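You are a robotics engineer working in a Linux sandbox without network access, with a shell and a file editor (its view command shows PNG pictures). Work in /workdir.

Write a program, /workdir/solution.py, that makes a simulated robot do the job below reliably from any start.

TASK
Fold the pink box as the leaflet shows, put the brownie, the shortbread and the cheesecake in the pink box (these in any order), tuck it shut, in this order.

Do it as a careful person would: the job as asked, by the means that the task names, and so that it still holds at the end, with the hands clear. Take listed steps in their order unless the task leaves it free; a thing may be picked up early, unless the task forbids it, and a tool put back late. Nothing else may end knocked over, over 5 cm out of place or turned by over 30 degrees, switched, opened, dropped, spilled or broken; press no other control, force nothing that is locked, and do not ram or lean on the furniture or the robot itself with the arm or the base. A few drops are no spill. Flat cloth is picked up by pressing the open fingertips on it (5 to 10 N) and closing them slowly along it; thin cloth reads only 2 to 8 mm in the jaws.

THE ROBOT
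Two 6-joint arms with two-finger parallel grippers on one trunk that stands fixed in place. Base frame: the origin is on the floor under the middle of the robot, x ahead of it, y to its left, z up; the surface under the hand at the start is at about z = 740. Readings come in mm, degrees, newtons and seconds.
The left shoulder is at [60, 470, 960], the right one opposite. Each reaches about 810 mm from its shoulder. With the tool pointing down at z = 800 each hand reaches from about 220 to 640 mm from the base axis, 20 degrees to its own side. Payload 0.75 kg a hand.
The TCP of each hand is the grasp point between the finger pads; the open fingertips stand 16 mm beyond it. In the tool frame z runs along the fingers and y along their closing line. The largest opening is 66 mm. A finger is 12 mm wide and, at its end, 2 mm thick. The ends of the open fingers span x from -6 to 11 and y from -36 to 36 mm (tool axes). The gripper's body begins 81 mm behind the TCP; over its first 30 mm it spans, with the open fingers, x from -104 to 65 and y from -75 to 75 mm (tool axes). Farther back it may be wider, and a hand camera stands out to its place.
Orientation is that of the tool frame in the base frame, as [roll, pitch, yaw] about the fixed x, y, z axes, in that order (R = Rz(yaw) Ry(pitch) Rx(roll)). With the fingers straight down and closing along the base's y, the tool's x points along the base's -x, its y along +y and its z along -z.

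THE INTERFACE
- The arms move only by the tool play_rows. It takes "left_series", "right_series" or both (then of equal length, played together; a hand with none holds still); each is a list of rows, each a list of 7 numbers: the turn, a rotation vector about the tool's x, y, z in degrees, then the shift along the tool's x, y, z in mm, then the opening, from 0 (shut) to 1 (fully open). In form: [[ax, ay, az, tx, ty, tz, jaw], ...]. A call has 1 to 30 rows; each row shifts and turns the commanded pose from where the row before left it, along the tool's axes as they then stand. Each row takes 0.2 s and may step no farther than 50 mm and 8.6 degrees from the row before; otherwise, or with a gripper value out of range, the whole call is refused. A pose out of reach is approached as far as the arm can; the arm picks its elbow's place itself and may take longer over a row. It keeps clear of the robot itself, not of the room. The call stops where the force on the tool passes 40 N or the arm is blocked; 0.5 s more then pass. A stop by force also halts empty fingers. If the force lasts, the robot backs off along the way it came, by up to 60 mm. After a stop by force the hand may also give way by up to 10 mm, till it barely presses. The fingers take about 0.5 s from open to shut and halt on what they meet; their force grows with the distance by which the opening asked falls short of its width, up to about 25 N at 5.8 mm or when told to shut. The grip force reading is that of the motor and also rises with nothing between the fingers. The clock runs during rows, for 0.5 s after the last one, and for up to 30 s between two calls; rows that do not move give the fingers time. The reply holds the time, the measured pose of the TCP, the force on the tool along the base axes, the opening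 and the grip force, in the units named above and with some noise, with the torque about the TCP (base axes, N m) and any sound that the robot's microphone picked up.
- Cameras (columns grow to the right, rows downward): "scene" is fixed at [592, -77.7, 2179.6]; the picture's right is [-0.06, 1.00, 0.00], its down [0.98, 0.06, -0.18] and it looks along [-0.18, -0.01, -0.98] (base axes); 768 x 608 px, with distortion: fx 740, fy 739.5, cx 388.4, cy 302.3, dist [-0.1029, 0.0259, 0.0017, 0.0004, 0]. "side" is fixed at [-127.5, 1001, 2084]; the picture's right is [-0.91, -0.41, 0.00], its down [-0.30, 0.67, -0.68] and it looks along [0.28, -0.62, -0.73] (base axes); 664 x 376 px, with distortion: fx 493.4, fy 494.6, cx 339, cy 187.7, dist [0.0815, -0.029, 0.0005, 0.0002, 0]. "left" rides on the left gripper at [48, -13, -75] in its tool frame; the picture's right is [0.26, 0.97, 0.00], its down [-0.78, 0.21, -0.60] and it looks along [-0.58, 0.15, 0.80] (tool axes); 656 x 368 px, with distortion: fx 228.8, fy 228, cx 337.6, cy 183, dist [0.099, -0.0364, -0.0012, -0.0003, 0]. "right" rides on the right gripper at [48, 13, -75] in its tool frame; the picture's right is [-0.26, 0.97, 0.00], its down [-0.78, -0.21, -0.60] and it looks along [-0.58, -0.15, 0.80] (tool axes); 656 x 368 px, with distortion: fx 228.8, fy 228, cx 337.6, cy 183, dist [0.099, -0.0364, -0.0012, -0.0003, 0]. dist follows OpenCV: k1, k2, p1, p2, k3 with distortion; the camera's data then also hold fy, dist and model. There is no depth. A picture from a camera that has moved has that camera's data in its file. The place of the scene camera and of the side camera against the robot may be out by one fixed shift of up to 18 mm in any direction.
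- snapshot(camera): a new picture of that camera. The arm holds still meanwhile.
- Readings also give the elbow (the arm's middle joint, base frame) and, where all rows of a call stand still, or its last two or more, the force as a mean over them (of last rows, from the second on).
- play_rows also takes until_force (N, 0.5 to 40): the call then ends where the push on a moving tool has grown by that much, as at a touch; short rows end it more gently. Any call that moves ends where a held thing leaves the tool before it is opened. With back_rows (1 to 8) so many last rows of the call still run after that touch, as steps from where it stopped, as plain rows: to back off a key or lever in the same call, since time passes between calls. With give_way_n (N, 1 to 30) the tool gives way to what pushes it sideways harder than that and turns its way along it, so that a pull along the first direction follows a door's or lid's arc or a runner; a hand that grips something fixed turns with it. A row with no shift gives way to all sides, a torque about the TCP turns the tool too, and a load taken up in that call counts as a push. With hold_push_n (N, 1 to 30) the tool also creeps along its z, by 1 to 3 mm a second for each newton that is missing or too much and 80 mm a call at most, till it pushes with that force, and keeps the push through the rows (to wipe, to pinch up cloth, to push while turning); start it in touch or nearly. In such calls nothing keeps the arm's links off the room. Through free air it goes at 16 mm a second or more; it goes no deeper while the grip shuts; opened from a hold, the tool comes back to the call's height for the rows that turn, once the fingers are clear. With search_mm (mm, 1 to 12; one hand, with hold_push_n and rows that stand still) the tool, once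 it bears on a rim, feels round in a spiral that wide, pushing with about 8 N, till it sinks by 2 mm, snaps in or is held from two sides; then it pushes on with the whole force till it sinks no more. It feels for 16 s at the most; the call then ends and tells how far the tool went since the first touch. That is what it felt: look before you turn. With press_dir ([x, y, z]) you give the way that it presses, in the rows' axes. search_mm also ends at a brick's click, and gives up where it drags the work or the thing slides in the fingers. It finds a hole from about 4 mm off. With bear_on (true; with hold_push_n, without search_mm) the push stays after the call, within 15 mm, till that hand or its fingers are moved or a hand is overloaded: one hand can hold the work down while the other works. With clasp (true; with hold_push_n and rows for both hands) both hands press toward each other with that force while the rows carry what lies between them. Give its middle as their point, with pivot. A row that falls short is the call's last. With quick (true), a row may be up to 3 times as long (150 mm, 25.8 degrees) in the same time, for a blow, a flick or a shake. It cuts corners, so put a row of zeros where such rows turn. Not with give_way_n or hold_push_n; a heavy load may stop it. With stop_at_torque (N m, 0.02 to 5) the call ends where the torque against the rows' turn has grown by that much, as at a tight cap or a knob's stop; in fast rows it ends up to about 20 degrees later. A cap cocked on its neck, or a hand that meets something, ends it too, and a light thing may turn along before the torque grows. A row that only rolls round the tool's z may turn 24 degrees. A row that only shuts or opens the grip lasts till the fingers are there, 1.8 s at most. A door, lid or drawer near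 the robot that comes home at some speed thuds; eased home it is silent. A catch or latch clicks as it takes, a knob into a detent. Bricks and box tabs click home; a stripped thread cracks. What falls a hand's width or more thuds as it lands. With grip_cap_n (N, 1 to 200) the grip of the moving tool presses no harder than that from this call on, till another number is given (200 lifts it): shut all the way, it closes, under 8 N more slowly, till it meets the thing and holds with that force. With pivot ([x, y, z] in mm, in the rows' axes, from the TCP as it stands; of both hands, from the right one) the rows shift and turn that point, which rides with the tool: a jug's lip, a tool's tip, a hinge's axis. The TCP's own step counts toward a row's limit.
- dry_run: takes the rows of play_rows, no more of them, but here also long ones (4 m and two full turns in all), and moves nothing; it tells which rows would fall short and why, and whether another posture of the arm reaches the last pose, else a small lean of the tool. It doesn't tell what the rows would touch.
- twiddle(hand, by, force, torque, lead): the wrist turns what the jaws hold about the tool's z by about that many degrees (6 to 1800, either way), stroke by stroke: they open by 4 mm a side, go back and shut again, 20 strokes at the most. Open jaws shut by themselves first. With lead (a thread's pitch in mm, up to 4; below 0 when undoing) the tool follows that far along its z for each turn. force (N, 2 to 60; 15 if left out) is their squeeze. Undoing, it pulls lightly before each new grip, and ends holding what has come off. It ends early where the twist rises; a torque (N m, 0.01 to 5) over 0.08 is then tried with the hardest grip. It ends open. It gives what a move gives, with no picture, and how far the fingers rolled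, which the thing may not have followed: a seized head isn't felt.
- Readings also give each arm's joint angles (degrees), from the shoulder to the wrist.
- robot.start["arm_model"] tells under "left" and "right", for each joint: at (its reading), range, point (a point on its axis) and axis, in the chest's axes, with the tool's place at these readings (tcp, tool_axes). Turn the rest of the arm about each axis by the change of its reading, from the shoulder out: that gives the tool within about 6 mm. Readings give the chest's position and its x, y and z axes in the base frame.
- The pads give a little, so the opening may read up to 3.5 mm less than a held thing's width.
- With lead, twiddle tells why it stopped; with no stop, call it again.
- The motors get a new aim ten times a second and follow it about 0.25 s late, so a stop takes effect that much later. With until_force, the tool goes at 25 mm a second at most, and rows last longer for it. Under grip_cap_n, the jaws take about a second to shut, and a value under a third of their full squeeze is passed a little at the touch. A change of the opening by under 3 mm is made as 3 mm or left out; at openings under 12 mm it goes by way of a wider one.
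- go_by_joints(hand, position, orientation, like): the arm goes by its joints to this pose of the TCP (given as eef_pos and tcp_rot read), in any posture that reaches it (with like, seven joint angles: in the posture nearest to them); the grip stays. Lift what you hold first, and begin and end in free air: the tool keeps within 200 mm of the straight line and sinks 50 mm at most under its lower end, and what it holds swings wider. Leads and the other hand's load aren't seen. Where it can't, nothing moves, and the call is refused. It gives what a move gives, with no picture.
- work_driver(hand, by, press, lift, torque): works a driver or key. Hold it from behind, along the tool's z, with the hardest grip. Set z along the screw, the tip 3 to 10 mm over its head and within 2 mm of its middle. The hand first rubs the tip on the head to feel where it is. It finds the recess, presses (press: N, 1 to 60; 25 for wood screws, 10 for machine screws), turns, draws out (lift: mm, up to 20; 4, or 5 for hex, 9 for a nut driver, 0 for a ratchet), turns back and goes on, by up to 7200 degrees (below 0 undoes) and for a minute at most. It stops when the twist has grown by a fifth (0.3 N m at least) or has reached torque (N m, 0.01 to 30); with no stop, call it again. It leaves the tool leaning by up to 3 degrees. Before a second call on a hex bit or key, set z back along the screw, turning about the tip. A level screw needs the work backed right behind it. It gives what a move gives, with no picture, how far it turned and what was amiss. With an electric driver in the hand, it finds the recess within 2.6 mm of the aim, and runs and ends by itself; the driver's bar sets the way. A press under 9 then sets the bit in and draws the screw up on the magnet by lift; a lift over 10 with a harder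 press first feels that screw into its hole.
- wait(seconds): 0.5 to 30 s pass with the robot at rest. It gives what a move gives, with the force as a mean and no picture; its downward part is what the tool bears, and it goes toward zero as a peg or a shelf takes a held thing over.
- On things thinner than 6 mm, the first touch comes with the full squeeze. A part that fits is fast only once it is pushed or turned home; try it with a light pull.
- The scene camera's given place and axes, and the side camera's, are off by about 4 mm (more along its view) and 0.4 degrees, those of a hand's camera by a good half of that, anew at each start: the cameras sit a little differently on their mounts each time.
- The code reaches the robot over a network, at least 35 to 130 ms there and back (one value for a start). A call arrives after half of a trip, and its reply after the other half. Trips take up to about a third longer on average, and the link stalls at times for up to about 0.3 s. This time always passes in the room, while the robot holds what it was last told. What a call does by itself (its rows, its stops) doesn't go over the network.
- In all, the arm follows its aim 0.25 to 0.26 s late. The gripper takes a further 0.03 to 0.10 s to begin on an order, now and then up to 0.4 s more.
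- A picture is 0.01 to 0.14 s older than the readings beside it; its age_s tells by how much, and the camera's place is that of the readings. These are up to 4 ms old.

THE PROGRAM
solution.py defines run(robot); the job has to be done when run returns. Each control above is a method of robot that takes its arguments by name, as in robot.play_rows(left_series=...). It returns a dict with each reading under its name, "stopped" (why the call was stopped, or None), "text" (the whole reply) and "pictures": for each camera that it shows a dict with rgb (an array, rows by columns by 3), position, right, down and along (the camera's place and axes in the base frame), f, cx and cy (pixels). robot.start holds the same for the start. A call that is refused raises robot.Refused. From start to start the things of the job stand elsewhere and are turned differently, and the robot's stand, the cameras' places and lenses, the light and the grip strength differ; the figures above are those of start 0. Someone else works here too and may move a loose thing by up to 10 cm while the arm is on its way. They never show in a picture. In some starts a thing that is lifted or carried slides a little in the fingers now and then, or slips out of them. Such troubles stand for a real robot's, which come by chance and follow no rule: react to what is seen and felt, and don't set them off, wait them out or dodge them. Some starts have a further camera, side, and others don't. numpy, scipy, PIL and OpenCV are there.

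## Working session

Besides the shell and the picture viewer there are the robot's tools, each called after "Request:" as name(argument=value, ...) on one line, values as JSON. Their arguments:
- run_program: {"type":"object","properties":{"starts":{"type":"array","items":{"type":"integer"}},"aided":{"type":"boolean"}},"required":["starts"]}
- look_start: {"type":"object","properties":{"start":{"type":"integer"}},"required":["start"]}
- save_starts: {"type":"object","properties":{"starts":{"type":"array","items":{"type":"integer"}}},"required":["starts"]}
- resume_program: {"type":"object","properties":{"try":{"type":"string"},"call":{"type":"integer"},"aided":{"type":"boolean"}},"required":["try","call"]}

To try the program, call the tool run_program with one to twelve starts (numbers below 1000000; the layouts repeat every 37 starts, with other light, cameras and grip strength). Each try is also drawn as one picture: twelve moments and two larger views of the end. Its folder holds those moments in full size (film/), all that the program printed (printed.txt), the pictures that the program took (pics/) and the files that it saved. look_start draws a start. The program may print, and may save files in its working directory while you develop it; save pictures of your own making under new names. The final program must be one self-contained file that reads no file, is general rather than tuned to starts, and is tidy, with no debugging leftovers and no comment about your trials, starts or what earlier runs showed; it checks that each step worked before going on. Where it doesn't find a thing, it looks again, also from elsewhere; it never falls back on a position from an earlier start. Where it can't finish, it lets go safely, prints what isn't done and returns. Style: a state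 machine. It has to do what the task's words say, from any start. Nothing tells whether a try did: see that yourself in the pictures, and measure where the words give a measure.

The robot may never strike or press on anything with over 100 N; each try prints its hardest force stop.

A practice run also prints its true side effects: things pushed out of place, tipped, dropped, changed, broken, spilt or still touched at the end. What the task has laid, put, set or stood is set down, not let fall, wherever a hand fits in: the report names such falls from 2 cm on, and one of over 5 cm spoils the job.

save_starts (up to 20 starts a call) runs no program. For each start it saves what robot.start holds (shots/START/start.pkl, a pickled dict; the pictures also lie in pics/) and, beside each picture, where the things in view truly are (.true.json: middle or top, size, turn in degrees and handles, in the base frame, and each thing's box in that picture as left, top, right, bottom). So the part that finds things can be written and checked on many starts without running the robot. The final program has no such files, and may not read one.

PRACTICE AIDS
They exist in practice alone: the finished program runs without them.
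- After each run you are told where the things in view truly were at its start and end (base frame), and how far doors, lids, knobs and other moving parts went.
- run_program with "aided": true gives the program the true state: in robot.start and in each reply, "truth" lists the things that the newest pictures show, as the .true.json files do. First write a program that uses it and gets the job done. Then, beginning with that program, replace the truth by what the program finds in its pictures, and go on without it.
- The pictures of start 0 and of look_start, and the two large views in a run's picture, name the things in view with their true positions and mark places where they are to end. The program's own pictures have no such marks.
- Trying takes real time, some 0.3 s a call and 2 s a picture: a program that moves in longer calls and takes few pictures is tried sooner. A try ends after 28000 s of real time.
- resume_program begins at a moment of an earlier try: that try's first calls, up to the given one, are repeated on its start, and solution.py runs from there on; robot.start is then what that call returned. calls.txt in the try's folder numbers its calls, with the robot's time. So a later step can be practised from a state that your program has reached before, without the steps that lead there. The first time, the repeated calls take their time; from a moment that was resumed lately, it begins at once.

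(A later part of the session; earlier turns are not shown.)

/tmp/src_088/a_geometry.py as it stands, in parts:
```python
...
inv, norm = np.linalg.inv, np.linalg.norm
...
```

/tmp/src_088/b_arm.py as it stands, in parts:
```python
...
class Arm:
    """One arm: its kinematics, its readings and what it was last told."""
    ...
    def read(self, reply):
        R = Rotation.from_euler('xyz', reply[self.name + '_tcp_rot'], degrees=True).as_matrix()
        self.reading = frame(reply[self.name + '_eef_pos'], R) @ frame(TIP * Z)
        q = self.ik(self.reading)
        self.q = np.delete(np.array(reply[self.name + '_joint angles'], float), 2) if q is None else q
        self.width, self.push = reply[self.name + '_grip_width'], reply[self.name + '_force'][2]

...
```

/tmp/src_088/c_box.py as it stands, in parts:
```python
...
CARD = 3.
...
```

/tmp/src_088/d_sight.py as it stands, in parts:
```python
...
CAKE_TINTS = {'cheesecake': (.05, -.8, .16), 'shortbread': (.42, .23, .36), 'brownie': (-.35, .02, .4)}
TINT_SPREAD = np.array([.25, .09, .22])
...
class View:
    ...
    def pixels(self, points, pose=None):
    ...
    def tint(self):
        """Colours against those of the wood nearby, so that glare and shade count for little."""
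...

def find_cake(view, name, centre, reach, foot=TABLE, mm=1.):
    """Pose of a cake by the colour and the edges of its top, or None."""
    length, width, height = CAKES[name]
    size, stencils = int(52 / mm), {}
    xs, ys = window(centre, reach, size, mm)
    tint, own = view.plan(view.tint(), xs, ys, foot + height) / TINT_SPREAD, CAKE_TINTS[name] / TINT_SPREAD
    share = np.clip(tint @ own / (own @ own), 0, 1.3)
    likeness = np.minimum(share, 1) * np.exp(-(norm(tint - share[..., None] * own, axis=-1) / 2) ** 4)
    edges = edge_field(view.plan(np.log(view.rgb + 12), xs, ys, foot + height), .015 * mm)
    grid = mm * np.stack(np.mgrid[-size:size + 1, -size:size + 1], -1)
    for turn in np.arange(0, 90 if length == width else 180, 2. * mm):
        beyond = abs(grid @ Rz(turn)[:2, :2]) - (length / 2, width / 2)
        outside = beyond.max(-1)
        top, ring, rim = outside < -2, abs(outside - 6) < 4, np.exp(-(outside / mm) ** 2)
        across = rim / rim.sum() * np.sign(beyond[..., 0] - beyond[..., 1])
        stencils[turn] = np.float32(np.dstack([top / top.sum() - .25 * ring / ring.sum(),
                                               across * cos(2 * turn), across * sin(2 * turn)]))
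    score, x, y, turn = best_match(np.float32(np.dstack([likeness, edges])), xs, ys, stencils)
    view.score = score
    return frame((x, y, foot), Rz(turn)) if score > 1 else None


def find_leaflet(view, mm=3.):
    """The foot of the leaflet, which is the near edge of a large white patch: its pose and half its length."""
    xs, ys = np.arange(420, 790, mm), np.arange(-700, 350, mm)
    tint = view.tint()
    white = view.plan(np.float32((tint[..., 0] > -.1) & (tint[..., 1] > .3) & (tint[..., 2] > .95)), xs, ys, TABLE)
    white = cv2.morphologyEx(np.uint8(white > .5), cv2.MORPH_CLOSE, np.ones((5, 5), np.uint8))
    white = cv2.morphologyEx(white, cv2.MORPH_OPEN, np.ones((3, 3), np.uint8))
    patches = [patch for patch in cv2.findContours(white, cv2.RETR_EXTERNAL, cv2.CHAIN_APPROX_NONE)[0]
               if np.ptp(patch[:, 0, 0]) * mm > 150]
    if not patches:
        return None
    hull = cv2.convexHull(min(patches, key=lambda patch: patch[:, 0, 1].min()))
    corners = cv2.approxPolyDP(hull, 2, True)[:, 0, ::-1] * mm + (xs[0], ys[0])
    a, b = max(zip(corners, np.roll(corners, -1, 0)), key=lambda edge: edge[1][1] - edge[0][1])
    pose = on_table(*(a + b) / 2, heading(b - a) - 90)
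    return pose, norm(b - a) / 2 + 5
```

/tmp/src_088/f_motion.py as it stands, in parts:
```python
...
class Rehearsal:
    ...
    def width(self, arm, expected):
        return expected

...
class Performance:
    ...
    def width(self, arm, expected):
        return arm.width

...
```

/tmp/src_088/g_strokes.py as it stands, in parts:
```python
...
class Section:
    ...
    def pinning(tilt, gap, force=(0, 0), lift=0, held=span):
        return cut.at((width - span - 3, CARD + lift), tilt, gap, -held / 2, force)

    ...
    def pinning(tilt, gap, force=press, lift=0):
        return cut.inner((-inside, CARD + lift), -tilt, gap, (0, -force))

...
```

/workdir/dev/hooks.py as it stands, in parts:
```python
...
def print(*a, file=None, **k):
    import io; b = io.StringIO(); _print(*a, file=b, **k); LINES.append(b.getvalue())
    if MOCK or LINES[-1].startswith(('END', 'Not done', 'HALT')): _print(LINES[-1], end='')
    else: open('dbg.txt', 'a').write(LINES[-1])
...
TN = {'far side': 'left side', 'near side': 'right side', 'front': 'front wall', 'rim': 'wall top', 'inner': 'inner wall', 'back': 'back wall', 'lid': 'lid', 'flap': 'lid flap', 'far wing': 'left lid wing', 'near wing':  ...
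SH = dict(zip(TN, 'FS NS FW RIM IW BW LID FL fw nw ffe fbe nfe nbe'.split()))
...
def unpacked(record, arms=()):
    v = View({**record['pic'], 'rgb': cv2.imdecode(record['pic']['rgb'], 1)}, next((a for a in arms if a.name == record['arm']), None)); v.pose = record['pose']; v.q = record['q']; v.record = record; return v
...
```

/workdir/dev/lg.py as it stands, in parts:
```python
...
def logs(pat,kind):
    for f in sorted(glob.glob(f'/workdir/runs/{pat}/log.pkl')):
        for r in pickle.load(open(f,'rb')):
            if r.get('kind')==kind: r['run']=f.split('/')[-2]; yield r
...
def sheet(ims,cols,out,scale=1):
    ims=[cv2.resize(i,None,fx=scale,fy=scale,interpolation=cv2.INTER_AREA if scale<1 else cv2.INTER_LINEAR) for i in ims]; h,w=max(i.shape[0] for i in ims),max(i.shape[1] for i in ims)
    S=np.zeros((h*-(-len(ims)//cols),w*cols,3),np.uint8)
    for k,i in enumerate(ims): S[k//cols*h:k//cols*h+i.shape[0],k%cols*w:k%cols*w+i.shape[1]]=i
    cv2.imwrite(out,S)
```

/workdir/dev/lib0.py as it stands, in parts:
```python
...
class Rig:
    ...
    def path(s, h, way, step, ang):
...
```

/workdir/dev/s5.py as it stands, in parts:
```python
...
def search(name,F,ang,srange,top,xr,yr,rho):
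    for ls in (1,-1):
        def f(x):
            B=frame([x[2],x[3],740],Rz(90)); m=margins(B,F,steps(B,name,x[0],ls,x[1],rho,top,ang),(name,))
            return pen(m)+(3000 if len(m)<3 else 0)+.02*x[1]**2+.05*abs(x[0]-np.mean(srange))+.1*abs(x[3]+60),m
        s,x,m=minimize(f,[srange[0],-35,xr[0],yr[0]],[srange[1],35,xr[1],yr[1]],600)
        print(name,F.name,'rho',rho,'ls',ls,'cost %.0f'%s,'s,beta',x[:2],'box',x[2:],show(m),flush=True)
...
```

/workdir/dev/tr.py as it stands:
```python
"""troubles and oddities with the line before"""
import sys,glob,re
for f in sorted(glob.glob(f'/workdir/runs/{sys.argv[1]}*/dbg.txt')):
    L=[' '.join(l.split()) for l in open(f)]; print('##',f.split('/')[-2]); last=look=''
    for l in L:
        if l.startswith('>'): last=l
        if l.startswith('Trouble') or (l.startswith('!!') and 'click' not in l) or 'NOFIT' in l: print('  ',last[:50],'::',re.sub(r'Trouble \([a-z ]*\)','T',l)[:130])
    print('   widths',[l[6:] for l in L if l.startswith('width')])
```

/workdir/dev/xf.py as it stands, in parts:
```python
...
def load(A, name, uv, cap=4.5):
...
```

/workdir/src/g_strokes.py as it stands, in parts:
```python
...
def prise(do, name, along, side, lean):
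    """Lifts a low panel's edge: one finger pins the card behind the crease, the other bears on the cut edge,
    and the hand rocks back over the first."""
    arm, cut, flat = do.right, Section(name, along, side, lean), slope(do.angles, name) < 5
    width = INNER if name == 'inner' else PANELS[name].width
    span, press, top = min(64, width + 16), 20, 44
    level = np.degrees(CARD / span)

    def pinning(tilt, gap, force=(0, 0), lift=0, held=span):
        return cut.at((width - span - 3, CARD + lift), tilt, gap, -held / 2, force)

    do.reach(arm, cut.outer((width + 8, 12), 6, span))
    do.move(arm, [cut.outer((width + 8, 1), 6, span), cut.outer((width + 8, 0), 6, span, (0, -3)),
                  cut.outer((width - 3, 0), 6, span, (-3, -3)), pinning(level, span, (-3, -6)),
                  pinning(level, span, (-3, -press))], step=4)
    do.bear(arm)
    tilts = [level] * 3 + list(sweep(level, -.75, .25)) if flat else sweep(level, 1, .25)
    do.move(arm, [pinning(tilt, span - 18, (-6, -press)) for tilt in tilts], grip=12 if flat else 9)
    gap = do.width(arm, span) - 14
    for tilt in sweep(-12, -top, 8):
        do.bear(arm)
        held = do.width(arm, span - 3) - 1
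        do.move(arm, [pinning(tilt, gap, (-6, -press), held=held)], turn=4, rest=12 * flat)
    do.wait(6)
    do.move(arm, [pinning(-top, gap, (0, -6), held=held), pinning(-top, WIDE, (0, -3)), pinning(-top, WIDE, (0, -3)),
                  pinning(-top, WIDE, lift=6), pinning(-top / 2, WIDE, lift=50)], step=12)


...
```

```bash
cd /workdir; python3 dev/tr.py 088 | cut -c1-260 | awk '!s[$0]++' | head -60; for s in 43 42; do echo == $s; sed -n '/Done: raise the far side/,$p' runs/088_start$s/dbg.txt | head -14 | cut -c1-220; done
```

```text
## 088_start38
   > 46 99s move_cake left brownie 66.0 [520. 210. 90 :: T: the brownie is no longer there
   > 536 1341s lock_front margin 17 :: T: the inner wall did not roll over
   > 659 1669s scoop 43 138 far wing -245 1 0 margin  :: T: the far wing slipped out of the pinch
   widths ['45.0 45.0', '35.1 35.1', '36.4 36.4', '34.6 34.6', '44.2 44.2']
## 088_start41
   widths ['35.6 35.6', '44.2 44.0', '34.4 34.4', '36.0 35.8', '33.6 33.6', '44.0 44.0']
## 088_start42
   > 167 378s prise near side -55 -1 0 margin 58 :: !! 185 ['the right upper arm leant on something, up to 19 N']
   > 167 378s prise near side -55 -1 0 margin 58 :: !! 187 ['the right upper arm leant on something, up to 10 N']
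   > 167 378s prise near side -55 -1 0 margin 58 :: look 189 near side [ 366. -330. 6.] NS=22 ERR [108. 120.3 84.1] NS=-22 q0.09/394 NOFIT
   > 167 378s prise near side -55 -1 0 margin 58 :: !! 190 ['the right forearm leant on something, up to 7 N']
   > 167 378s prise near side -55 -1 0 margin 58 :: T: the box is not in sight
   > 167 378s prise near side -55 -1 0 margin 58 :: !! 192 ['the right forearm leant on something, up to 6 N']
   > 167 378s prise near side -55 -1 0 margin 58 :: !! 194 ['the right forearm leant on something, up to 21 N']
   > 167 378s prise near side -55 -1 0 margin 58 :: look 196 near side [ 481. -353. -16.] BW=-7 LID=21 FS=85 NS=20 ERR [-62.4 142.5 106.4] BW=7 LID=-21 NS=-20 q0.00/484 NOFIT
   > 167 378s prise near side -55 -1 0 margin 58 :: !! 197 ['the right upper arm leant on something, up to 17 N']
   > 167 378s prise near side -55 -1 0 margin 58 :: !! 201 ['the right forearm leant on something, up to 20 N']
   > 167 378s prise near side -55 -1 0 margin 58 :: look 203 near side [ 482. -340. -14.] FS=99 NS=19 ERR [-55.3 131.7 104.6] BW=5 LID=-21 FS=-16 NS=-19 q0.00/498 NOFIT
   > 167 378s prise near side -55 -1 0 margin 58 :: !! 204 ['the right forearm leant on something, up to 20 N']
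   > 167 378s prise near side -55 -1 0 margin 58 :: !! 208 ['heard: thud']
   > 167 378s prise near side -55 -1 0 margin 58 :: look 210 near side [ 325. -390. -44.] BW=0 LID=17 FS=81 NS=20 ERR [-35.8 231.6 134.4] LID=-17 NS=-20 q0.11/251 NOFIT
   > 167 378s prise near side -55 -1 0 margin 58 :: look 217 near side [ 329. -391. -46.] FL=21 fw=3 NS=20 ERR [-185.7 10.6 179.7] LID=-17 FL=-21 NS=-20 q0.46/190 NOFIT
   > 167 378s prise near side -55 -1 0 margin 58 :: look 224 near side [ 330. -391. -46.] NS=20 ERR [-183.5 12.8 178.8] LID=-17 FL=-21 NS=-20 q0.32/277 NOFIT
   > 167 378s prise near side -55 -1 0 margin 58 :: T: the box cannot be made out
   > 167 378s prise near side -55 -1 0 margin 58 :: look 231 near side [ 331. -391. -46.] NS=20 ERR [-182.9 13.5 178.8] LID=-17 FL=-21 NS=-20 q0.33/279 NOFIT
   > 167 378s prise near side -55 -1 0 margin 58 :: look 238 near side [ 332. -391. -46.] NS=20 ERR [-183.5 12.6 178.8] LID=-17 FL=-21 NS=-20 q0.35/278 NOFIT
   > 167 378s prise near side -55 -1 0 margin 58 :: look 245 near side [ 332. -392. -46.] NS=20 ERR [-184.2 11.9 179. ] LID=-17 FL=-21 NS=-20 q0.32/284 NOFIT
   > 167 378s prise near side -55 -1 0 margin 58 :: look 252 near side [ 333. -392. -47.] NS=20 ERR [-183.7 12.3 179.1] LID=-17 FL=-21 NS=-20 q0.32/286 NOFIT
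   > 167 378s prise near side -55 -1 0 margin 58 :: look 259 near side [ 334. -392. -47.] NS=20 ERR [-184.4 11.9 179.1] LID=-17 FL=-21 NS=-20 q0.32/288 NOFIT
   > 167 378s prise near side -55 -1 0 margin 58 :: look 266 near side [ 335. -392. -47.] NS=20 ERR [-183.7 12.6 179.1] LID=-17 FL=-21 NS=-20 q0.29/310 NOFIT
   > 167 378s prise near side -55 -1 0 margin 58 :: look 273 near side [ 336. -392. -47.] NS=20 ERR [-183.1 13.3 179.2] LID=-17 FL=-21 NS=-20 q0.32/317 NOFIT
   > 167 378s prise near side -55 -1 0 margin 58 :: look 280 near side [ 337. -392. -47.] NS=20 ERR [-183.9 12.5 179.2] LID=-17 FL=-21 NS=-20 q0.28/293 NOFIT
   > 167 378s prise near side -55 -1 0 margin 58 :: look 287 near side [ 338. -392. -47.] NS=20 ERR [-183.2 13.3 179.2] LID=-17 FL=-21 NS=-20 q0.36/303 NOFIT
   > 167 378s prise near side -55 -1 0 margin 58 :: look 294 near side [ 338. -393. -47.] NS=20 ERR [-182.2 11. 179.4] LID=-17 FL=-21 NS=-20 q0.30/282 NOFIT
   > 167 378s prise near side -55 -1 0 margin 58 :: look 301 near side [ 339. -393. -47.] NS=20 ERR [-183.1 13.2 179.4] LID=-17 FL=-21 NS=-20 q0.34/240 NOFIT
   > 167 378s prise near side -55 -1 0 margin 58 :: look 308 near side [ 340. -393. -47.] NS=20 ERR [-182.4 11.2 179.4] LID=-17 FL=-21 NS=-20 q0.35/286 NOFIT
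   > 167 378s prise near side -55 -1 0 margin 58 :: look 315 near side [ 341. -393. -47.] NS=20 ERR [-182. 12. 179.5] LID=-17 FL=-21 NS=-20 q0.27/296 NOFIT
   > 167 378s prise near side -55 -1 0 margin 58 :: look 322 near side [ 342. -393. -47.] NS=20 ERR [-182.7 11.2 179.5] LID=-17 FL=-21 NS=-20 q0.34/271 NOFIT
   > 167 378s prise near side -55 -1 0 margin 58 :: look 329 near side [ 343. -393. -47.] NS=20 ERR [-181.8 12.1 179.6] LID=-17 FL=-21 NS=-20 q0.33/230 NOFIT
   > 167 378s prise near side -55 -1 0 margin 58 :: look 336 near side [ 344. -393. -47.] NS=20 ERR [-182.4 11.5 179.6] LID=-17 FL=-21 NS=-20 q0.32/268 NOFIT
   > 167 378s prise near side -55 -1 0 margin 58 :: look 343 near side [ 344. -393. -47.] NS=20 ERR [-181.5 12.4 179.6] LID=-17 FL=-21 NS=-20 q0.34/292 NOFIT
   > 167 378s prise near side -55 -1 0 margin 58 :: look 350 near side [ 345. -394. -47.] NS=20 ERR [-182.3 11.6 179.7] LID=-17 FL=-21 NS=-20 q0.32/296 NOFIT
   > 167 378s prise near side -55 -1 0 margin 58 :: look 357 near side [ 346. -394. -47.] NS=20 ERR [-181.5 12.1 179.8] LID=-17 FL=-21 NS=-20 q0.31/271 NOFIT
   > 167 378s prise near side -55 -1 0 margin 58 :: look 364 near side [ 347. -394. -47.] NS=20 ERR [-180.7 10. 179.8] LID=-17 FL=-21 NS=-20 q0.31/304 NOFIT
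   > 167 378s prise near side -55 -1 0 margin 58 :: look 371 near side [ 348. -394. -47.] NS=20 ERR [-180.1 10.8 179.9] LID=-17 FL=-21 NS=-20 q0.32/307 NOFIT
   > 167 378s prise near side -55 -1 0 margin 58 :: look 378 near side [ 349. -394. -47.] NS=20 ERR [-180.7 10.1 179.9] LID=-17 FL=-21 NS=-20 q0.29/259 NOFIT
   > 167 378s prise near side -55 -1 0 margin 58 :: look 385 near side [ 349. -394. -47.] NS=20 ERR [-179.8 11. 180. ] LID=-17 FL=-21 NS=-20 q0.35/289 NOFIT
   > 167 378s prise near side -55 -1 0 margin 58 :: look 392 near side [ 350. -394. -48.] NS=21 ERR [-180.7 10.2 -179.9] LID=-17 FL=-21 NS=-21 q0.29/339 NOFIT
   > 167 378s prise near side -55 -1 0 margin 58 :: look 399 near side [ 351. -394. -48.] NS=21 ERR [-179.9 11.1 -180. ] LID=-17 FL=-21 NS=-21 q0.32/286 NOFIT
   > 167 378s prise near side -55 -1 0 margin 58 :: look 406 near side [ 352. -394. -48.] NS=21 ERR [-179.1 11.9 -179.9] LID=-17 FL=-21 NS=-21 q0.26/243 NOFIT
   > 167 378s prise near side -55 -1 0 margin 58 :: look 413 near side [ 353. -394. -48.] NS=21 ERR [-179.8 11.3 -179.8] LID=-17 FL=-21 NS=-21 q0.30/275 NOFIT
   > 167 378s prise near side -55 -1 0 margin 58 :: look 420 near side [ 353. -394. -48.] NS=21 ERR [-178.8 12. -179.8] LID=-17 FL=-21 NS=-21 q0.25/339 NOFIT
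   > 167 378s prise near side -55 -1 0 margin 58 :: look 427 near side [ 354. -395. -48.] NS=21 ERR [-179.8 11.3 -179.7] LID=-17 FL=-21 NS=-21 q0.35/285 NOFIT
   > 167 378s prise near side -55 -1 0 margin 58 :: look 434 near side [ 355. -395. -48.] NS=21 ERR [-178.9 12.1 -179.6] LID=-17 FL=-21 NS=-21 q0.34/277 NOFIT
   > 167 378s prise near side -55 -1 0 margin 58 :: look 441 near side [ 356. -395. -48.] NS=21 ERR [-179.3 11.8 -179.6] LID=-17 FL=-21 NS=-21 q0.34/279 NOFIT
   > 167 378s prise near side -55 -1 0 margin 58 :: look 448 near side [ 356. -395. -48.] NS=21 ERR [-178.6 12.6 -179.6] LID=-17 FL=-21 NS=-21 q0.29/266 NOFIT
   > 167 378s prise near side -55 -1 0 margin 58 :: look 455 near side [ 357. -395. -48.] NS=21 ERR [-179.2 12. -179.5] LID=-17 FL=-21 NS=-21 q0.28/323 NOFIT
   > 167 378s prise near side -55 -1 0 margin 58 :: look 462 near side [ 358. -395. -48.] NS=21 ERR [-178.3 10.1 -179.5] LID=-17 FL=-21 NS=-21 q0.27/301 NOFIT
   > 167 378s prise near side -55 -1 0 margin 58 :: look 469 near side [ 359. -395. -48.] NS=21 ERR [-179. 9.4 -179.5] LID=-17 FL=-21 NS=-21 q0.28/292 NOFIT
== 43
Done: raise the far side
    look 224 near side [ 327. -182.   92.] NS=1 
  > 224 501s carry right far side -40 1.0 0 [ 448. -200.   90.] margin 43
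    look 236 near side [ 443. -202.   90.] NS=1 
  > 236 525s prise near side -55 -1 0 margin 56
   !! 252 ['the right upper arm leant on something, up to 17 N']
   !! 254 ['the right upper arm leant on something, up to 16 N']
    look 256 near side [ 370. -325.   14.] LID=-11 NS=16 ERR [101.9 102.9  76.6] LID=11 NS=-16 q0.13/356 NOFIT
   !! 257 ['the right upper arm leant on something, up to 15 N']
Trouble (raise the near side): the box is not in sight
   !! 259 ['the right forearm leant on something, up to 10 N']
   !! 261 ['the right forearm leant on something, up to 20 N']
    look 263 near side [ 476. -340.  -16.] BW=-57 LID=106 FS=88 fw=15 NS=20 ERR [-68.8 125.9 106.3] BW=57 LID=-106 FS=-5 fw=-15 NS=-20 q0.05/357 NOFIT
   !! 264 ['the right forearm leant on something, up to 16 N']
== 42
Done: raise the far side
    look 153 near side [ 330. -190.   95.] NS=0 
  > 153 352s carry right far side -40 1.0 0 [ 460. -200.   90.] margin 37
    look 167 near side [ 460. -199.   90.] NS=0 
  > 167 378s prise near side -55 -1 0 margin 58
   !! 185 ['the right upper arm leant on something, up to 19 N']
   !! 187 ['the right upper arm leant on something, up to 10 N']
    look 189 near side [ 366. -330.    6.] NS=22 ERR [108.  120.3  84.1] NS=-22 q0.09/394 NOFIT
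   !! 190 ['the right forearm leant on something, up to 7 N']
Trouble (raise the near side): the box is not in sight
   !! 192 ['the right forearm leant on something, up to 6 N']
   !! 194 ['the right forearm leant on something, up to 21 N']
    look 196 near side [ 481. -353.  -16.] BW=-7 LID=21 FS=85 NS=20 ERR [-62.4 142.5 106.4] BW=7 LID=-21 NS=-20 q0.00/484 NOFIT
   !! 197 ['the right upper arm leant on something, up to 17 N']
```

View /workdir/runs/088_start43/film.png

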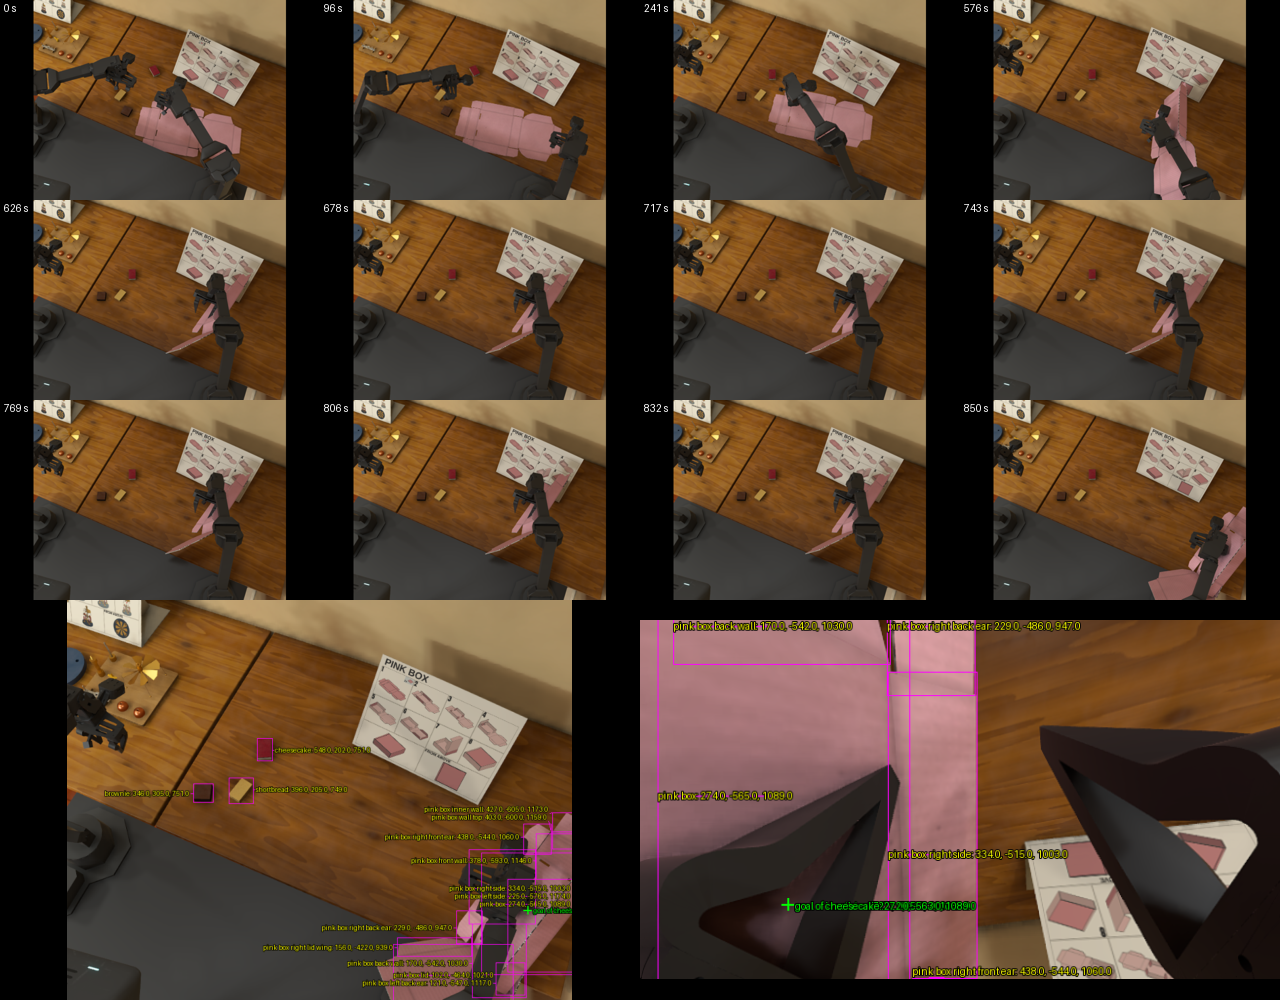

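```bash
cd /workdir; cat > dev/dy.py <<'E'
import sys; sys.path.insert(0,'/workdir/dev'); from lg import *
# dy.py RUN from to arm
run,a,b=sys.argv[1],int(sys.argv[2]),int(sys.argv[3]); name=sys.argv[4] if len(sys.argv)>4 else 'right'
arm=Arm(name,pickle.load(open('/workdir/shots/0/start.pkl','rb')))
for d in pickle.load(open(f'/workdir/runs/{run}/dyn.pkl','rb')):
    if a<=d['n']<=b:
        r=d['arms'][name]; arm.offset=r['offset']; arm.read({name+'_tcp_rot':r['rot'],name+'_eef_pos':r['pos'],name+'_grip_width':r['w'],name+'_force':r['F'],name+'_joint angles':[0]*7})
        T=d['truth']; box=T.get('pink box'); 
        ang=' '.join('%s=%.0f'%(SH[n],T['pink box '+t]['now']) for n,t in TN.items() if 'pink box '+t in T and abs(T['pink box '+t]['now'])>2 and (len(sys.argv)<6 or SH[n] in sys.argv[5:]))
        print(d['n'],'goal',r['goal'][:3,3].round(),'z',r['goal'][:3,2].round(2).tolist(),'miss',(arm.pose-r['goal'])[:3,3].round(1),'F',np.round(r['F']),'w %.1f/%.0f gf %.0f'%(r['w'],r['gap'],r['gf']),box and (box['centre'],box['yaw'],box['tilt']),ang)
E
python3 dev/dy.py 088_start42 168 187 | cut -c1-230; ls runs/088_start42/pics | sed -n '1,400p' | grep -E '^(17|18)' | tr '\n' ' '
```

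```text
168 goal [ 342. -250.  755.] z [0.1, 0.0, -0.99] miss [0.7 0.1 1.1] F [-1.  1.  2.] w 65.8/64 gf 0 ([461.0, -199.0, 742.0], -180.0, 0) FS=82
169 goal [ 342. -250.  755.] z [0.1, 0.0, -0.99] miss [1.6 0.  1.7] F [-3. -4.  1.] w 65.8/64 gf 0 ([461.0, -199.0, 742.0], -180.0, 0) FS=82
170 goal [ 342. -250.  755.] z [0.1, 0.0, -0.99] miss [2.2 0.1 1.8] F [-2. -1.  2.] w 65.8/64 gf 0 ([461.0, -199.0, 742.0], -180.0, 0) FS=82
171 goal [ 342. -250.  755.] z [0.1, 0.0, -0.99] miss [-0.4  0.3  0.6] F [1. 0. 1.] w 65.8/64 gf 0 ([461.0, -199.0, 742.0], -180.0, 0) FS=82
172 goal [ 353. -250.  742.] z [0.05, 0.0, -1.0] miss [-1.   2.8  0.7] F [-4.  0. 18.] w 65.8/64 gf 0 ([471.0, -198.0, 741.0], 180.0, 0) FS=82
173 goal [ 353. -250.  743.] z [-0.01, -0.0, -1.0] miss [ 2.5  2.7 -0.1] F [-8. -2. 14.] w 57.1/46 gf 10 ([470.0, -198.0, 741.0], 180.0, 0) FS=82 NS=4
174 goal [ 353. -250.  743.] z [-0.01, -0.0, -1.0] miss [2.8 2.7 0.1] F [-6. -1. 17.] w 57.1/46 gf 10 ([470.0, -198.0, 741.0], 180.0, 0) FS=82 NS=4
175 goal [ 353. -250.  743.] z [-0.01, -0.0, -1.0] miss [3.1 3.  0.2] F [-6.  0. 21.] w 57.0/46 gf 9 ([471.0, -198.0, 741.0], 180.0, 0) FS=82 NS=4
176 goal [ 357. -250.  749.] z [-0.21, -0.0, -0.98] miss [0.3 2.8 0.4] F [-9. -2. 24.] w 56.4/43 gf 10 ([471.0, -198.0, 741.0], 180.0, 0) FS=82 NS=17
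177 goal [ 357. -250.  749.] z [-0.21, -0.0, -0.98] miss [0.6 2.9 0.3] F [-8. -1. 23.] w 56.4/43 gf 10 ([472.0, -198.0, 741.0], 180.0, 0) FS=82 NS=17
178 goal [ 357. -250.  749.] z [-0.21, -0.0, -0.98] miss [0.8 3.  0.4] F [-9. -1. 20.] w 56.4/43 gf 10 ([472.0, -198.0, 741.0], 180.0, 0) FS=82 NS=17
179 goal [ 359. -250.  752.] z [-0.34, -0.0, -0.94] miss [1.3 3.3 0.7] F [-7.  0. 19.] w 55.8/43 gf 10 ([472.0, -198.0, 741.0], -180.0, 0) FS=82 NS=26
180 goal [ 361. -250.  756.] z [-0.47, -0.0, -0.88] miss [1.1 3.3 0.5] F [-9. -2. 19.] w 52.7/43 gf 9 ([473.0, -198.0, 741.0], -180.0, 0) FS=82 NS=34
181 goal [ 364. -250.  758.] z [-0.59, -0.01, -0.81] miss [-0.6  3.5  0.6] F [-8. -1. 19.] w 47.9/43 gf 11 ([476.0, -198.0, 741.0], -180.0, 0) FS=82 NS=39
182 goal [ 368. -250.  759.] z [-0.69, -0.01, -0.72] miss [-1.3  3.5  2.1] F [-12.  -3.  22.] w 47.9/43 gf 10 ([477.0, -197.0, 741.0], -180.0, 0) FS=82 NS=47
183 goal [ 368. -250.  759.] z [-0.69, -0.01, -0.72] miss [-0.3  3.6  2.2] F [-10.  -2.  21.] w 47.9/43 gf 10 ([478.0, -197.0, 741.0], -180.0, 0) FS=82 NS=47
184 goal [ 355. -250.  805.] z [-0.37, -0.0, -0.93] miss [-1.  -1.  -3.2] F [ 5.  3. -2.] w 65.9/66 gf 0 ([469.0, -202.0, 829.0], 180.0, 27) FS=82 NS=24 BW=-3 LID=-2
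185 goal [ 426. -265.  902.] z [-0.61, -0.01, -0.79] miss [ 2.4  2.3 -4.8] F [-6. -2. -4.] w 65.5/66 gf 0 ([517.0, -343.0, 928.0], 137.0, 66) FS=82 NS=24 BW=-12 LID=-16
187 goal [ 305. -266.  914.] z [0.07, 0.0, -1.0] miss [ 0.8 -3.1 -0.3] F [ 5.  3. -0.] w 65.9/66 gf 0 ([367.0, -338.0, 989.0], 107.0, 65) FS=82 NS=22 LID=-2
174_right.json 174_right.png 177_right.json 177_right.png 178_scene.json 178_scene.png 181_right.json 181_right.png 183_right.json 183_right.png 184_scene.json 184_scene.png 
```

```bash
cd /workdir; cat runs/088_start42/calls.txt | sed -n '180,187p' | cut -c1-200; python3 - <<'E'
import cv2,numpy as np
ims=[cv2.imread(f'/workdir/runs/088_start42/pics/{n}.png') for n in ('181_right','183_right')]
s=cv2.imread('/workdir/runs/088_start42/pics/184_scene.png')
cv2.imwrite('/tmp/s.png',np.hstack([np.vstack(ims),cv2.resize(s,(int(768*736/608),736))]))
E
```

```text
180 408.4 s play_rows
181 411.8 s play_rows
182 415.1 s play_rows
183 421.7 s wait
184 424.0 s play_rows
185 428.4 s play_rows
186 428.4 s snapshot
187 432.0 s play_rows
```

View /tmp/s.png

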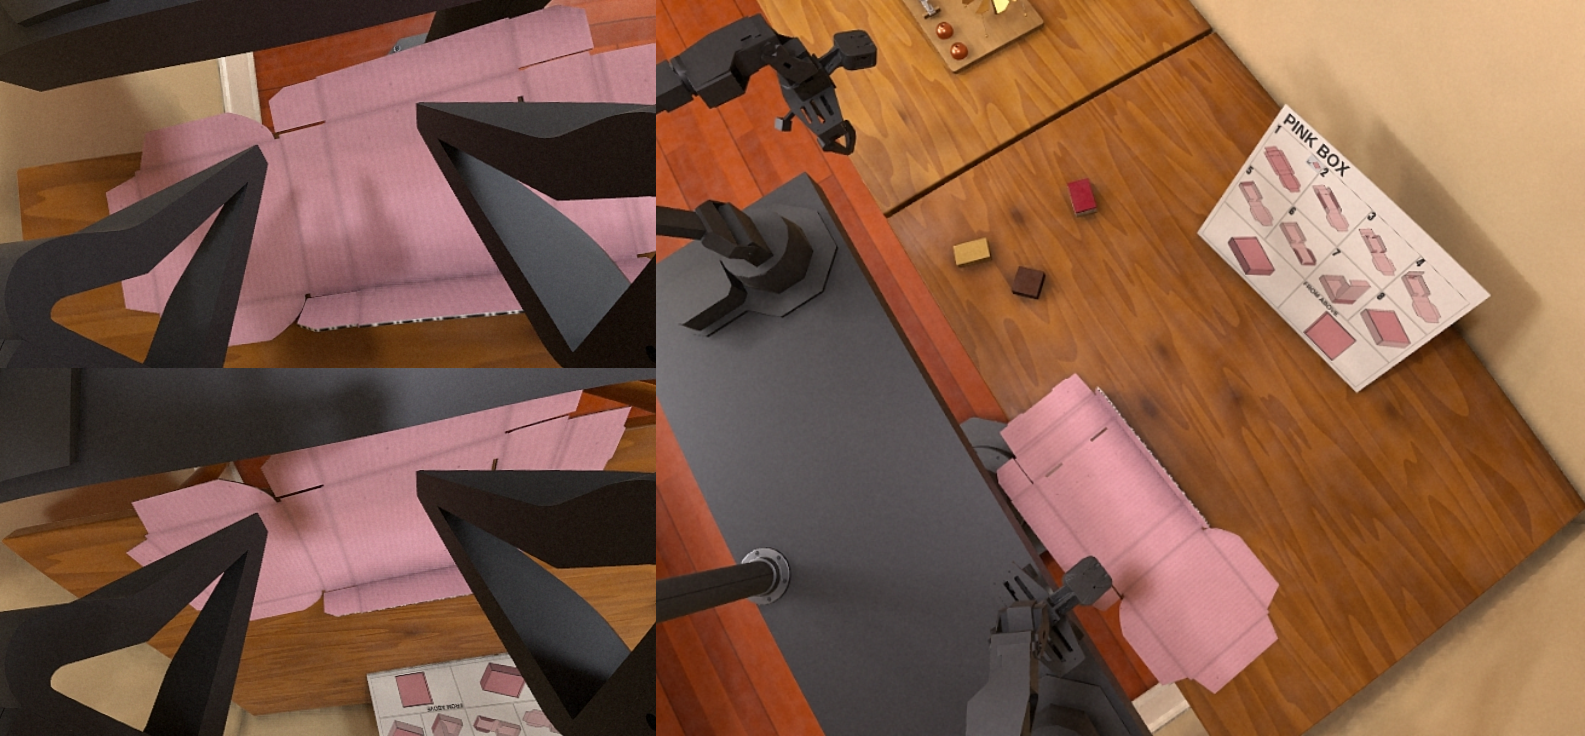

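```bash
cd /workdir; cat > dev/pr.py <<'E'
import sys,re; sys.path.insert(0,'/workdir/dev'); from lg import *
for f in sorted(sum((glob.glob(f'/workdir/runs/{r}*/dyn.pkl') for r in sys.argv[2:]),[])):
    D={d['n']:d for d in pickle.load(open(f,'rb'))}; L=open(f.replace('dyn.pkl','dbg.txt')).read().split('\n')
    for i,l in enumerate(L):
        m=re.match(r'\s*> (\d+) \d+s prise (\w+ side|\w+ wing|inner|flap)',l)
        if m and re.search(sys.argv[1],m.group(2)):
            n0=int(m.group(1)); nx=next((x for x in L[i+1:] if 'look' in x),''); n1=int(nx.split()[1]) if nx else n0+25; t='pink box '+TN[m.group(2)]; out=[]; last=None
            for n in range(n0+1,n1):
                d=D.get(n)
                if d and d['arms']['right']['gf']>4:
                    z=d['arms']['right']['goal'][2,2]
                    if last is not None and abs(z-last)<1e-4: out.pop()
                    last=z; out.append('%.0f:%.0f'%(d['arms']['right']['w'],d['truth'].get(t,{}).get('now',-1)))
            print(f.split('/')[-2][9:],m.group(2)[:6],' '.join(out),'->',re.search(SH[m.group(2)]+r'=(-?\d+)',nx).group(1) if SH[m.group(2)]+'=' in nx else '?')
E
python3 dev/pr.py side 088
```

```text
38 far si 66:4 64:18 63:28 61:38 -> 18
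38 far si 61:20 59:38 57:48 55:59 52:69 48:76 -> 42
38 near s 58:4 57:17 56:26 55:35 48:40 48:47 -> 24
41 far si 65:3 64:18 63:28 -> 10
41 far si 65:11 64:29 62:39 60:50 54:56 -> 35
41 near s 59:5 58:18 57:27 55:36 48:40 48:48 -> 24
42 far si 65:4 64:18 63:28 61:38 53:42 -> 19
42 near s 57:4 56:17 56:26 53:34 48:39 48:47 -> 22
43 far si 66:3 65:18 63:28 62:38 -> 20
43 near s 58:5 58:18 57:27 56:36 51:43 48:48 -> 16
46 far si 65:4 64:19 63:29 54:33 -> 17
46 far si 63:18 61:36 59:47 57:58 51:64 -> 41
46 near s 59:4 59:18 58:27 56:36 49:41 48:47 -> 24
50 far si 66:4 64:18 63:29 58:36 -> 17
50 far si 64:18 62:36 60:47 56:58 52:66 48:73 -> 41
50 near s 61:4 60:18 60:27 58:36 49:38 48:46 -> 23
52 far si 65:4 64:18 -> 6
52 far si 65:7 64:24 63:35 60:45 53:48 -> 23
52 near s 57:3 56:16 56:26 48:31 48:39 48:46 -> 23
53 far si 65:4 64:18 63:29 61:38 53:41 -> 19
53 near s 58:5 57:18 56:27 55:36 53:44 48:48 -> 24
54 far si 63:4 62:18 61:28 60:38 -> 18
54 far si 64:19 61:37 59:48 56:60 51:67 -> 40
54 near s 58:4 57:17 57:26 56:35 50:41 48:47 -> 24
65 far si 65:4 64:18 63:29 60:38 -> 18
65 far si 64:20 61:38 59:50 56:61 51:68 -> 36
65 near s 57:4 56:17 55:26 55:35 51:42 48:48 -> 24
66 far si 64:4 63:18 62:29 52:31 -> 15
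66 far si 66:16 63:35 61:46 58:57 52:63 -> 40
66 near s 63:4 62:18 61:28 59:38 -> 20
77 far si 62:4 60:18 -> 4
77 far si 65:8 64:22 63:33 52:35 -> 21
77 near s 65:4 64:18 63:28 -> 15
77 near s 64:17 62:34 60:45 57:56 55:66 51:77 -> 43
```

```bash
cd /workdir; python3 dev/pr.py 'wing|flap|inner' 088 | sort -k2,3 -s | awk '{k=$2$3; if ($2=="inner"||$2=="flap") k=$2; if (n[k]++<11) print}'; sed -n '/Done: put in the shortbread/,$p' runs/088_start46/dbg.txt | head -30 | cut -c1-200
```

```text
38 far wi 59:4 58:20 56:30 55:40 -> 18
41 far wi 60:4 59:20 -> 7
41 far wi 59:8 57:27 56:38 54:50 47:53 -> 28
46 far wi 60:4 59:20 57:32 -> 13
46 far wi 58:15 56:33 54:46 51:57 46:65 -> 42
50 far wi 59:4 58:20 56:31 -> 13
50 far wi 59:15 57:33 55:45 52:57 47:64 -> 41
52 far wi 59:4 58:20 56:31 -> 12
52 far wi 59:14 57:33 55:44 52:55 47:63 -> 32
53 far wi 59:5 58:20 56:32 55:42 48:46 45:54 -> 29
54 far wi 59:4 58:20 56:31 -> 12
46 flap 52:5 51:19 50:29 40:31 40:40 40:48 -> 24
38 flap 54:19 52:38 50:50 48:61 44:70 41:80 -> 46
50 flap 54:6 53:21 41:25 41:33 41:41 41:49 -> 25
52 flap 55:5 54:20 53:30 43:34 43:42 -> 26
38 flap 56:5 55:20 54:31 -> 17
54 flap 57:18 55:38 53:50 49:60 46:71 43:81 -> 46
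65 flap 57:5 55:21 54:32 -> 17
65 flap 58:20 56:39 54:51 50:62 46:73 -> 47
41 flap 59:5 58:21 56:32 50:40 47:48 46:58 -> 31
54 flap 59:5 58:22 55:32 -> 16
66 flap 59:5 58:21 56:32 -> 21
38 inner 61:16 59:27 58:35 55:45 50:60 -> 31
52 inner 62:11 61:22 60:28 58:36 53:46 50:60 -> 32
46 inner 62:16 59:27 58:34 54:45 49:58 -> 33
66 inner 62:16 60:28 58:36 56:46 52:58 48:72 -> 40
54 inner 64:1 64:9 63:14 61:22 -> 9
53 inner 64:10 62:21 60:27 59:36 55:48 51:63 -> 34
54 inner 64:10 62:20 61:27 59:37 55:48 51:62 -> 33
77 inner 64:2 64:9 63:14 52:20 51:29 50:39 -> 18
41 inner 65:1 65:9 64:14 62:23 53:29 -> 11
46 inner 65:1 64:9 64:14 53:21 52:26 -> 15
52 inner 65:1 65:9 64:14 54:21 -> 10
38 near w 56:5 55:20 54:30 53:41 50:51 44:53 -> 28
41 near w 59:5 58:21 56:32 47:37 -> 22
46 near w 52:4 52:19 51:29 43:34 -> 13
46 near w 50:15 49:32 48:42 47:52 45:61 43:71 -> 40
50 near w 55:5 54:20 52:30 44:35 43:43 42:50 -> 26
52 near w 53:4 52:19 51:28 40:31 40:38 40:46 -> 24
53 near w 58:6 57:21 56:32 54:43 -> 24
54 near w 58:5 57:20 56:31 54:42 48:48 45:55 -> 30
65 near w 57:5 56:21 55:31 54:42 50:52 46:56 -> 29
66 near w 55:4 54:20 53:30 52:40 -> 22
77 near w 56:5 55:20 54:31 44:36 43:44 -> 28
Done: put in the shortbread
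    look 1053 base [372.  22.  90.]  
    cake brownie [461.0, 233.0, 751.0] 0 err [ 2.5 -2.1  0. ]
  > 1057 2532s move_cake left brownie 66.0 [365.  -9.  90.] margin 31
    sees 1063 brownie False 0.86 true [-2.5  2.1  0. ]
Trouble (put in the brownie): the brownie is no longer there
    look 1072 base [372.  22.  90.]  
    cake brownie [461.0, 233.0, 751.0] 0 err [ 3.5 -1.1  0. ]
  > 1076 2571s move_cake left brownie 66.0 [365.  -9.  90.] margin 31
    sees 1079 brownie False 0.85 true [-3.5  1.1  0. ]
Trouble (put in the brownie): the brownie is no longer there
    look 1088 base [372.  22.  90.]  
    cake brownie [461.0, 233.0, 751.0] 0 err [ 3.5 -2.1  0. ]
  > 1092 2606s move_cake left brownie 66.0 [365.  -8.  90.] margin 31
    sees 1098 brownie False 0.89 true [-3.5  2.1  0. ]
Trouble (put in the brownie): the brownie is no longer there
    look 1107 base [372.  22.  90.]  
    cake brownie [461.0, 233.0, 751.0] 0 err [ 3.5 -1.1  0. ]
  > 1111 2645s move_cake left brownie 66.0 [365.  -9.  90.] margin 31
    sees 1115 brownie False 0.87 true [-3.5  1.1  0. ]
Trouble (put in the brownie): the brownie is no longer there
    look 1124 base [372.  22.  90.]  
    cake brownie [461.0, 233.0, 751.0] 0 err [ 3.5 -1.1  0. ]
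  > 1128 2682s move_cake left brownie 66.0 [365.  -9.  90.] margin 31
    sees 1131 brownie False 0.91 true [-3.5  1.1  0. ]
Trouble (put in the brownie): the brownie is no longer there
    look 1140 base [372.  22.  90.]  
    cake brownie [461.0, 233.0, 751.0] 0 err [ 3.5 -1.1  0. ]
  > 1144 2718s move_cake left brownie 66.0 [365.  -9.  90.] margin 31
    sees 1150 brownie False 0.86 true [-3.5  1.1  0. ]
```

```bash
cd /workdir; cat > /tmp/e.py <<'E'
import sys; sys.path.insert(0,'/workdir/dev'); from ed import *
sub(G,'''    level = np.degrees(CARD / span)
''','''    level = np.degrees(CARD / span)
    gap = width + (1.5 if flat else -2)         # any narrower, the pinning finger could slide into the crease and jam
''')
sub(G,"pinning(tilt, span - 18, (-6, -press))","pinning(tilt, gap, (-6, -press))")
sub(G,"    gap = do.width(arm, span) - 14\n","")
E
python3 /tmp/e.py; cat > /tmp/t.py <<'E'
import sys; sys.path.insert(0,'/workdir/dev'); from lg import *
rs=[r for r in logs('088_start46','sees')]
ims=[]
for r in [rs[0],rs[-1]]:
    ims.append(img(r['views'][0]))
    v=unpacked(r['views'][0]); t=v.tint()/TINT_SPREAD; own=CAKE_TINTS['brownie']/TINT_SPREAD
    share=np.clip(t@own/(own@own),0,1.3); like=np.minimum(share,1)*np.exp(-(norm(t-share[...,None]*own,axis=-1)/2)**4)
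    ims.append(cv2.cvtColor(np.uint8(255*like),cv2.COLOR_GRAY2BGR)); p=v.pixels(np.array([[*r['centre'],762]]))[0].astype(int); print(r['name'],p,v.tint()[p[1]-5:p[1]+5,p[0]-5:p[0]+5].mean((0,1)).round(2).tolist())
sheet(ims,2,'/tmp/s.png')
E
python3 /tmp/t.py; grep -h sees runs/088*/dbg.txt | awk '{print $3,$4,$5}' | sort | awk '{a[$1" "$2]=a[$1" "$2]" "$3} END{for(k in a) print k,a[k]}'
```

```text
brownie [336 125] [-0.7900000214576721, -0.15000000596046448, -0.03999999910593033]
brownie [337 124] [-0.7400000095367432, -0.10999999940395355, -0.029999999329447746]
brownie True  1.01 1.40 1.42 1.49 1.55 1.59 1.59 1.60 1.61 1.65 1.65 1.66 1.66 1.69 1.70 1.70 1.75
shortbread True  1.06 1.17 1.29 1.32 1.37 1.41 1.42 1.47 1.65 1.66 1.70 1.71 1.72 1.73 1.74 1.75 1.76 1.80 1.82 1.84 1.84
shortbread False  0.34 0.39
cheesecake True  1.02 1.33 1.34 1.38 1.45 1.49 1.51 1.51 1.53 1.57 1.58 1.62 1.62 1.65 1.67 1.67 1.67 1.67 1.67 1.69 1.69 1.71 1.72 1.72 1.74 1.75 1.75 1.81
brownie False  0.46 0.85 0.85 0.86 0.86 0.86 0.87 0.87 0.87 0.88 0.88 0.88 0.88 0.88 0.89 0.89 0.89 0.89 0.89 0.89 0.90 0.90 0.91 0.91 0.92 0.93 0.93 0.96
```

View /tmp/s.png

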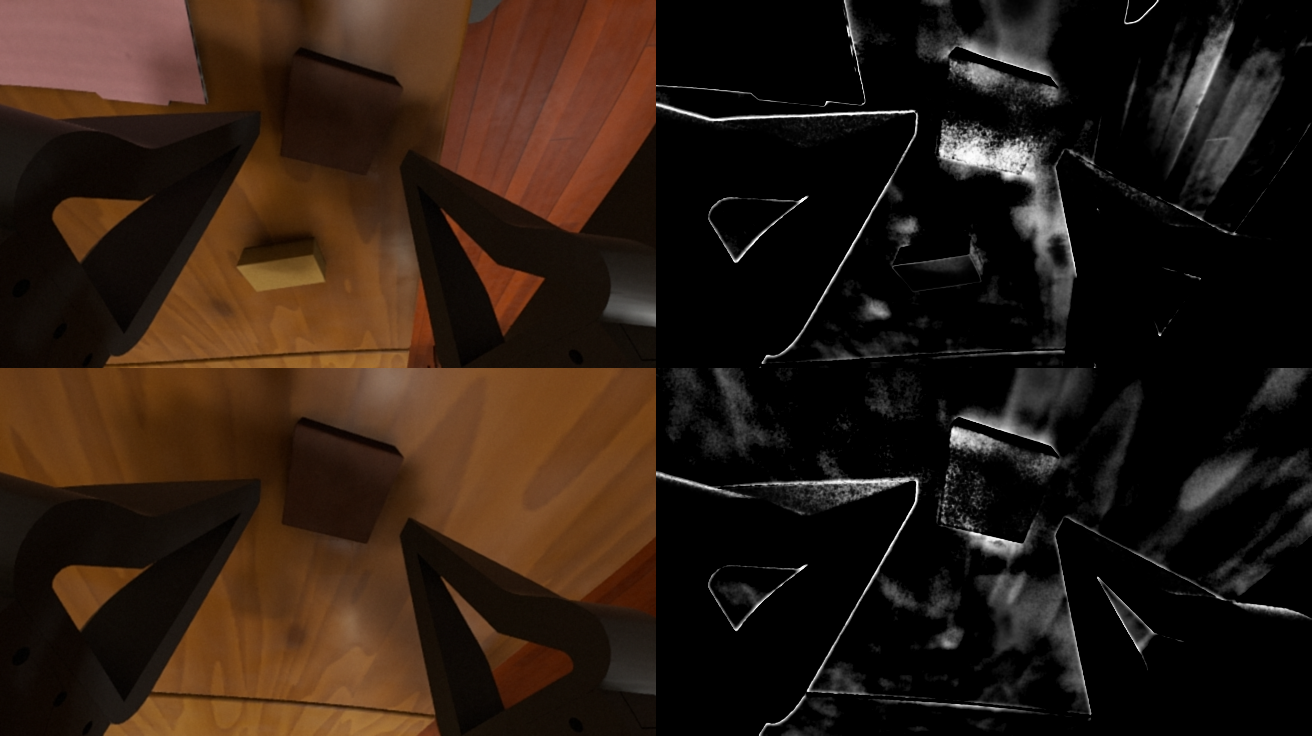

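```bash
cd /workdir; cat > /tmp/t.py <<'E'
import sys; sys.path.insert(0,'/workdir/dev'); from lg import *
import re
src=open('/workdir/src/d_sight.py').read(); i=src.index('def find_cake'); j=src.index('def find_leaflet')
exec(src[i:j].replace("if score > 1 else None",""),G); fc=G['find_cake']
P,Ab={},{}
for r in list(logs('08[678]*','sees')):
    n=r['name']; t=r['truth'].get(n)
    if not t: continue
    v=unpacked(r['views'][0]); true=np.array(t['centre'][:2])+r['delta'][:2]; c=fc(v,n,r['centre'],(16,16)); s=v.score
    if norm(true-r['centre'])<8:
        P.setdefault(n,[]).append((round(s,2),round(norm(c[:2,3]-r['centre']),1)))
        if len(P[n])%3==0:
          for d in ((25,0),(0,25),(-30,20),(55,20),(-20,-60),(-70,0)):
            c=fc(v,n,r['centre']+d,(16,16)); Ab.setdefault(n,[]).append(v.score if norm(c[:2,3]-r['centre']-d)<6 else 0)
    else: print('moved',n,round(s,2),norm(c[:2,3]-r['centre']).round())
for n in P: print(n,len(P[n]),'low',sorted(P[n])[:6],'maxd',sorted(p[1] for p in P[n])[-4:],'absent',np.sort(Ab[n])[-5:].round(2).tolist())
E
python3 /tmp/t.py
```

```text
moved brownie 0.34 18.0
moved brownie 0.21 12.0
moved brownie 0.46 17.0
moved shortbread 0.34 18.0
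moved shortbread 0.39 23.0
shortbread 32 low [(1.06, np.float64(2.8)), (1.17, np.float64(0.0)), (1.25, np.float64(0.0)), (1.29, np.float64(2.2)), (1.32, np.float64(2.8)), (1.37, np.float64(2.2))] maxd [np.float64(2.8), np.float64(2.8), np.float64(3.2), np.float64(3.6)] absent [0.0, 0.0, 0.0, 0.0, 0.53]
brownie 58 low [(0.85, np.float64(0.0)), (0.85, np.float64(1.0)), (0.86, np.float64(0.0)), (0.86, np.float64(1.0)), (0.86, np.float64(1.4)), (0.87, np.float64(0.0))] maxd [np.float64(2.2), np.float64(2.2), np.float64(3.0), np.float64(3.2)] absent [0.0, 0.0, 0.0, 0.0, 0.26]
cheesecake 40 low [(1.02, np.float64(2.8)), (1.33, np.float64(0.0)), (1.34, np.float64(1.4)), (1.38, np.float64(1.4)), (1.45, np.float64(1.0)), (1.45, np.float64(1.0))] maxd [np.float64(2.2), np.float64(2.8), np.float64(2.8), np.float64(3.6)] absent [0.0, 0.0, 0.0, 0.24, 0.42]
```

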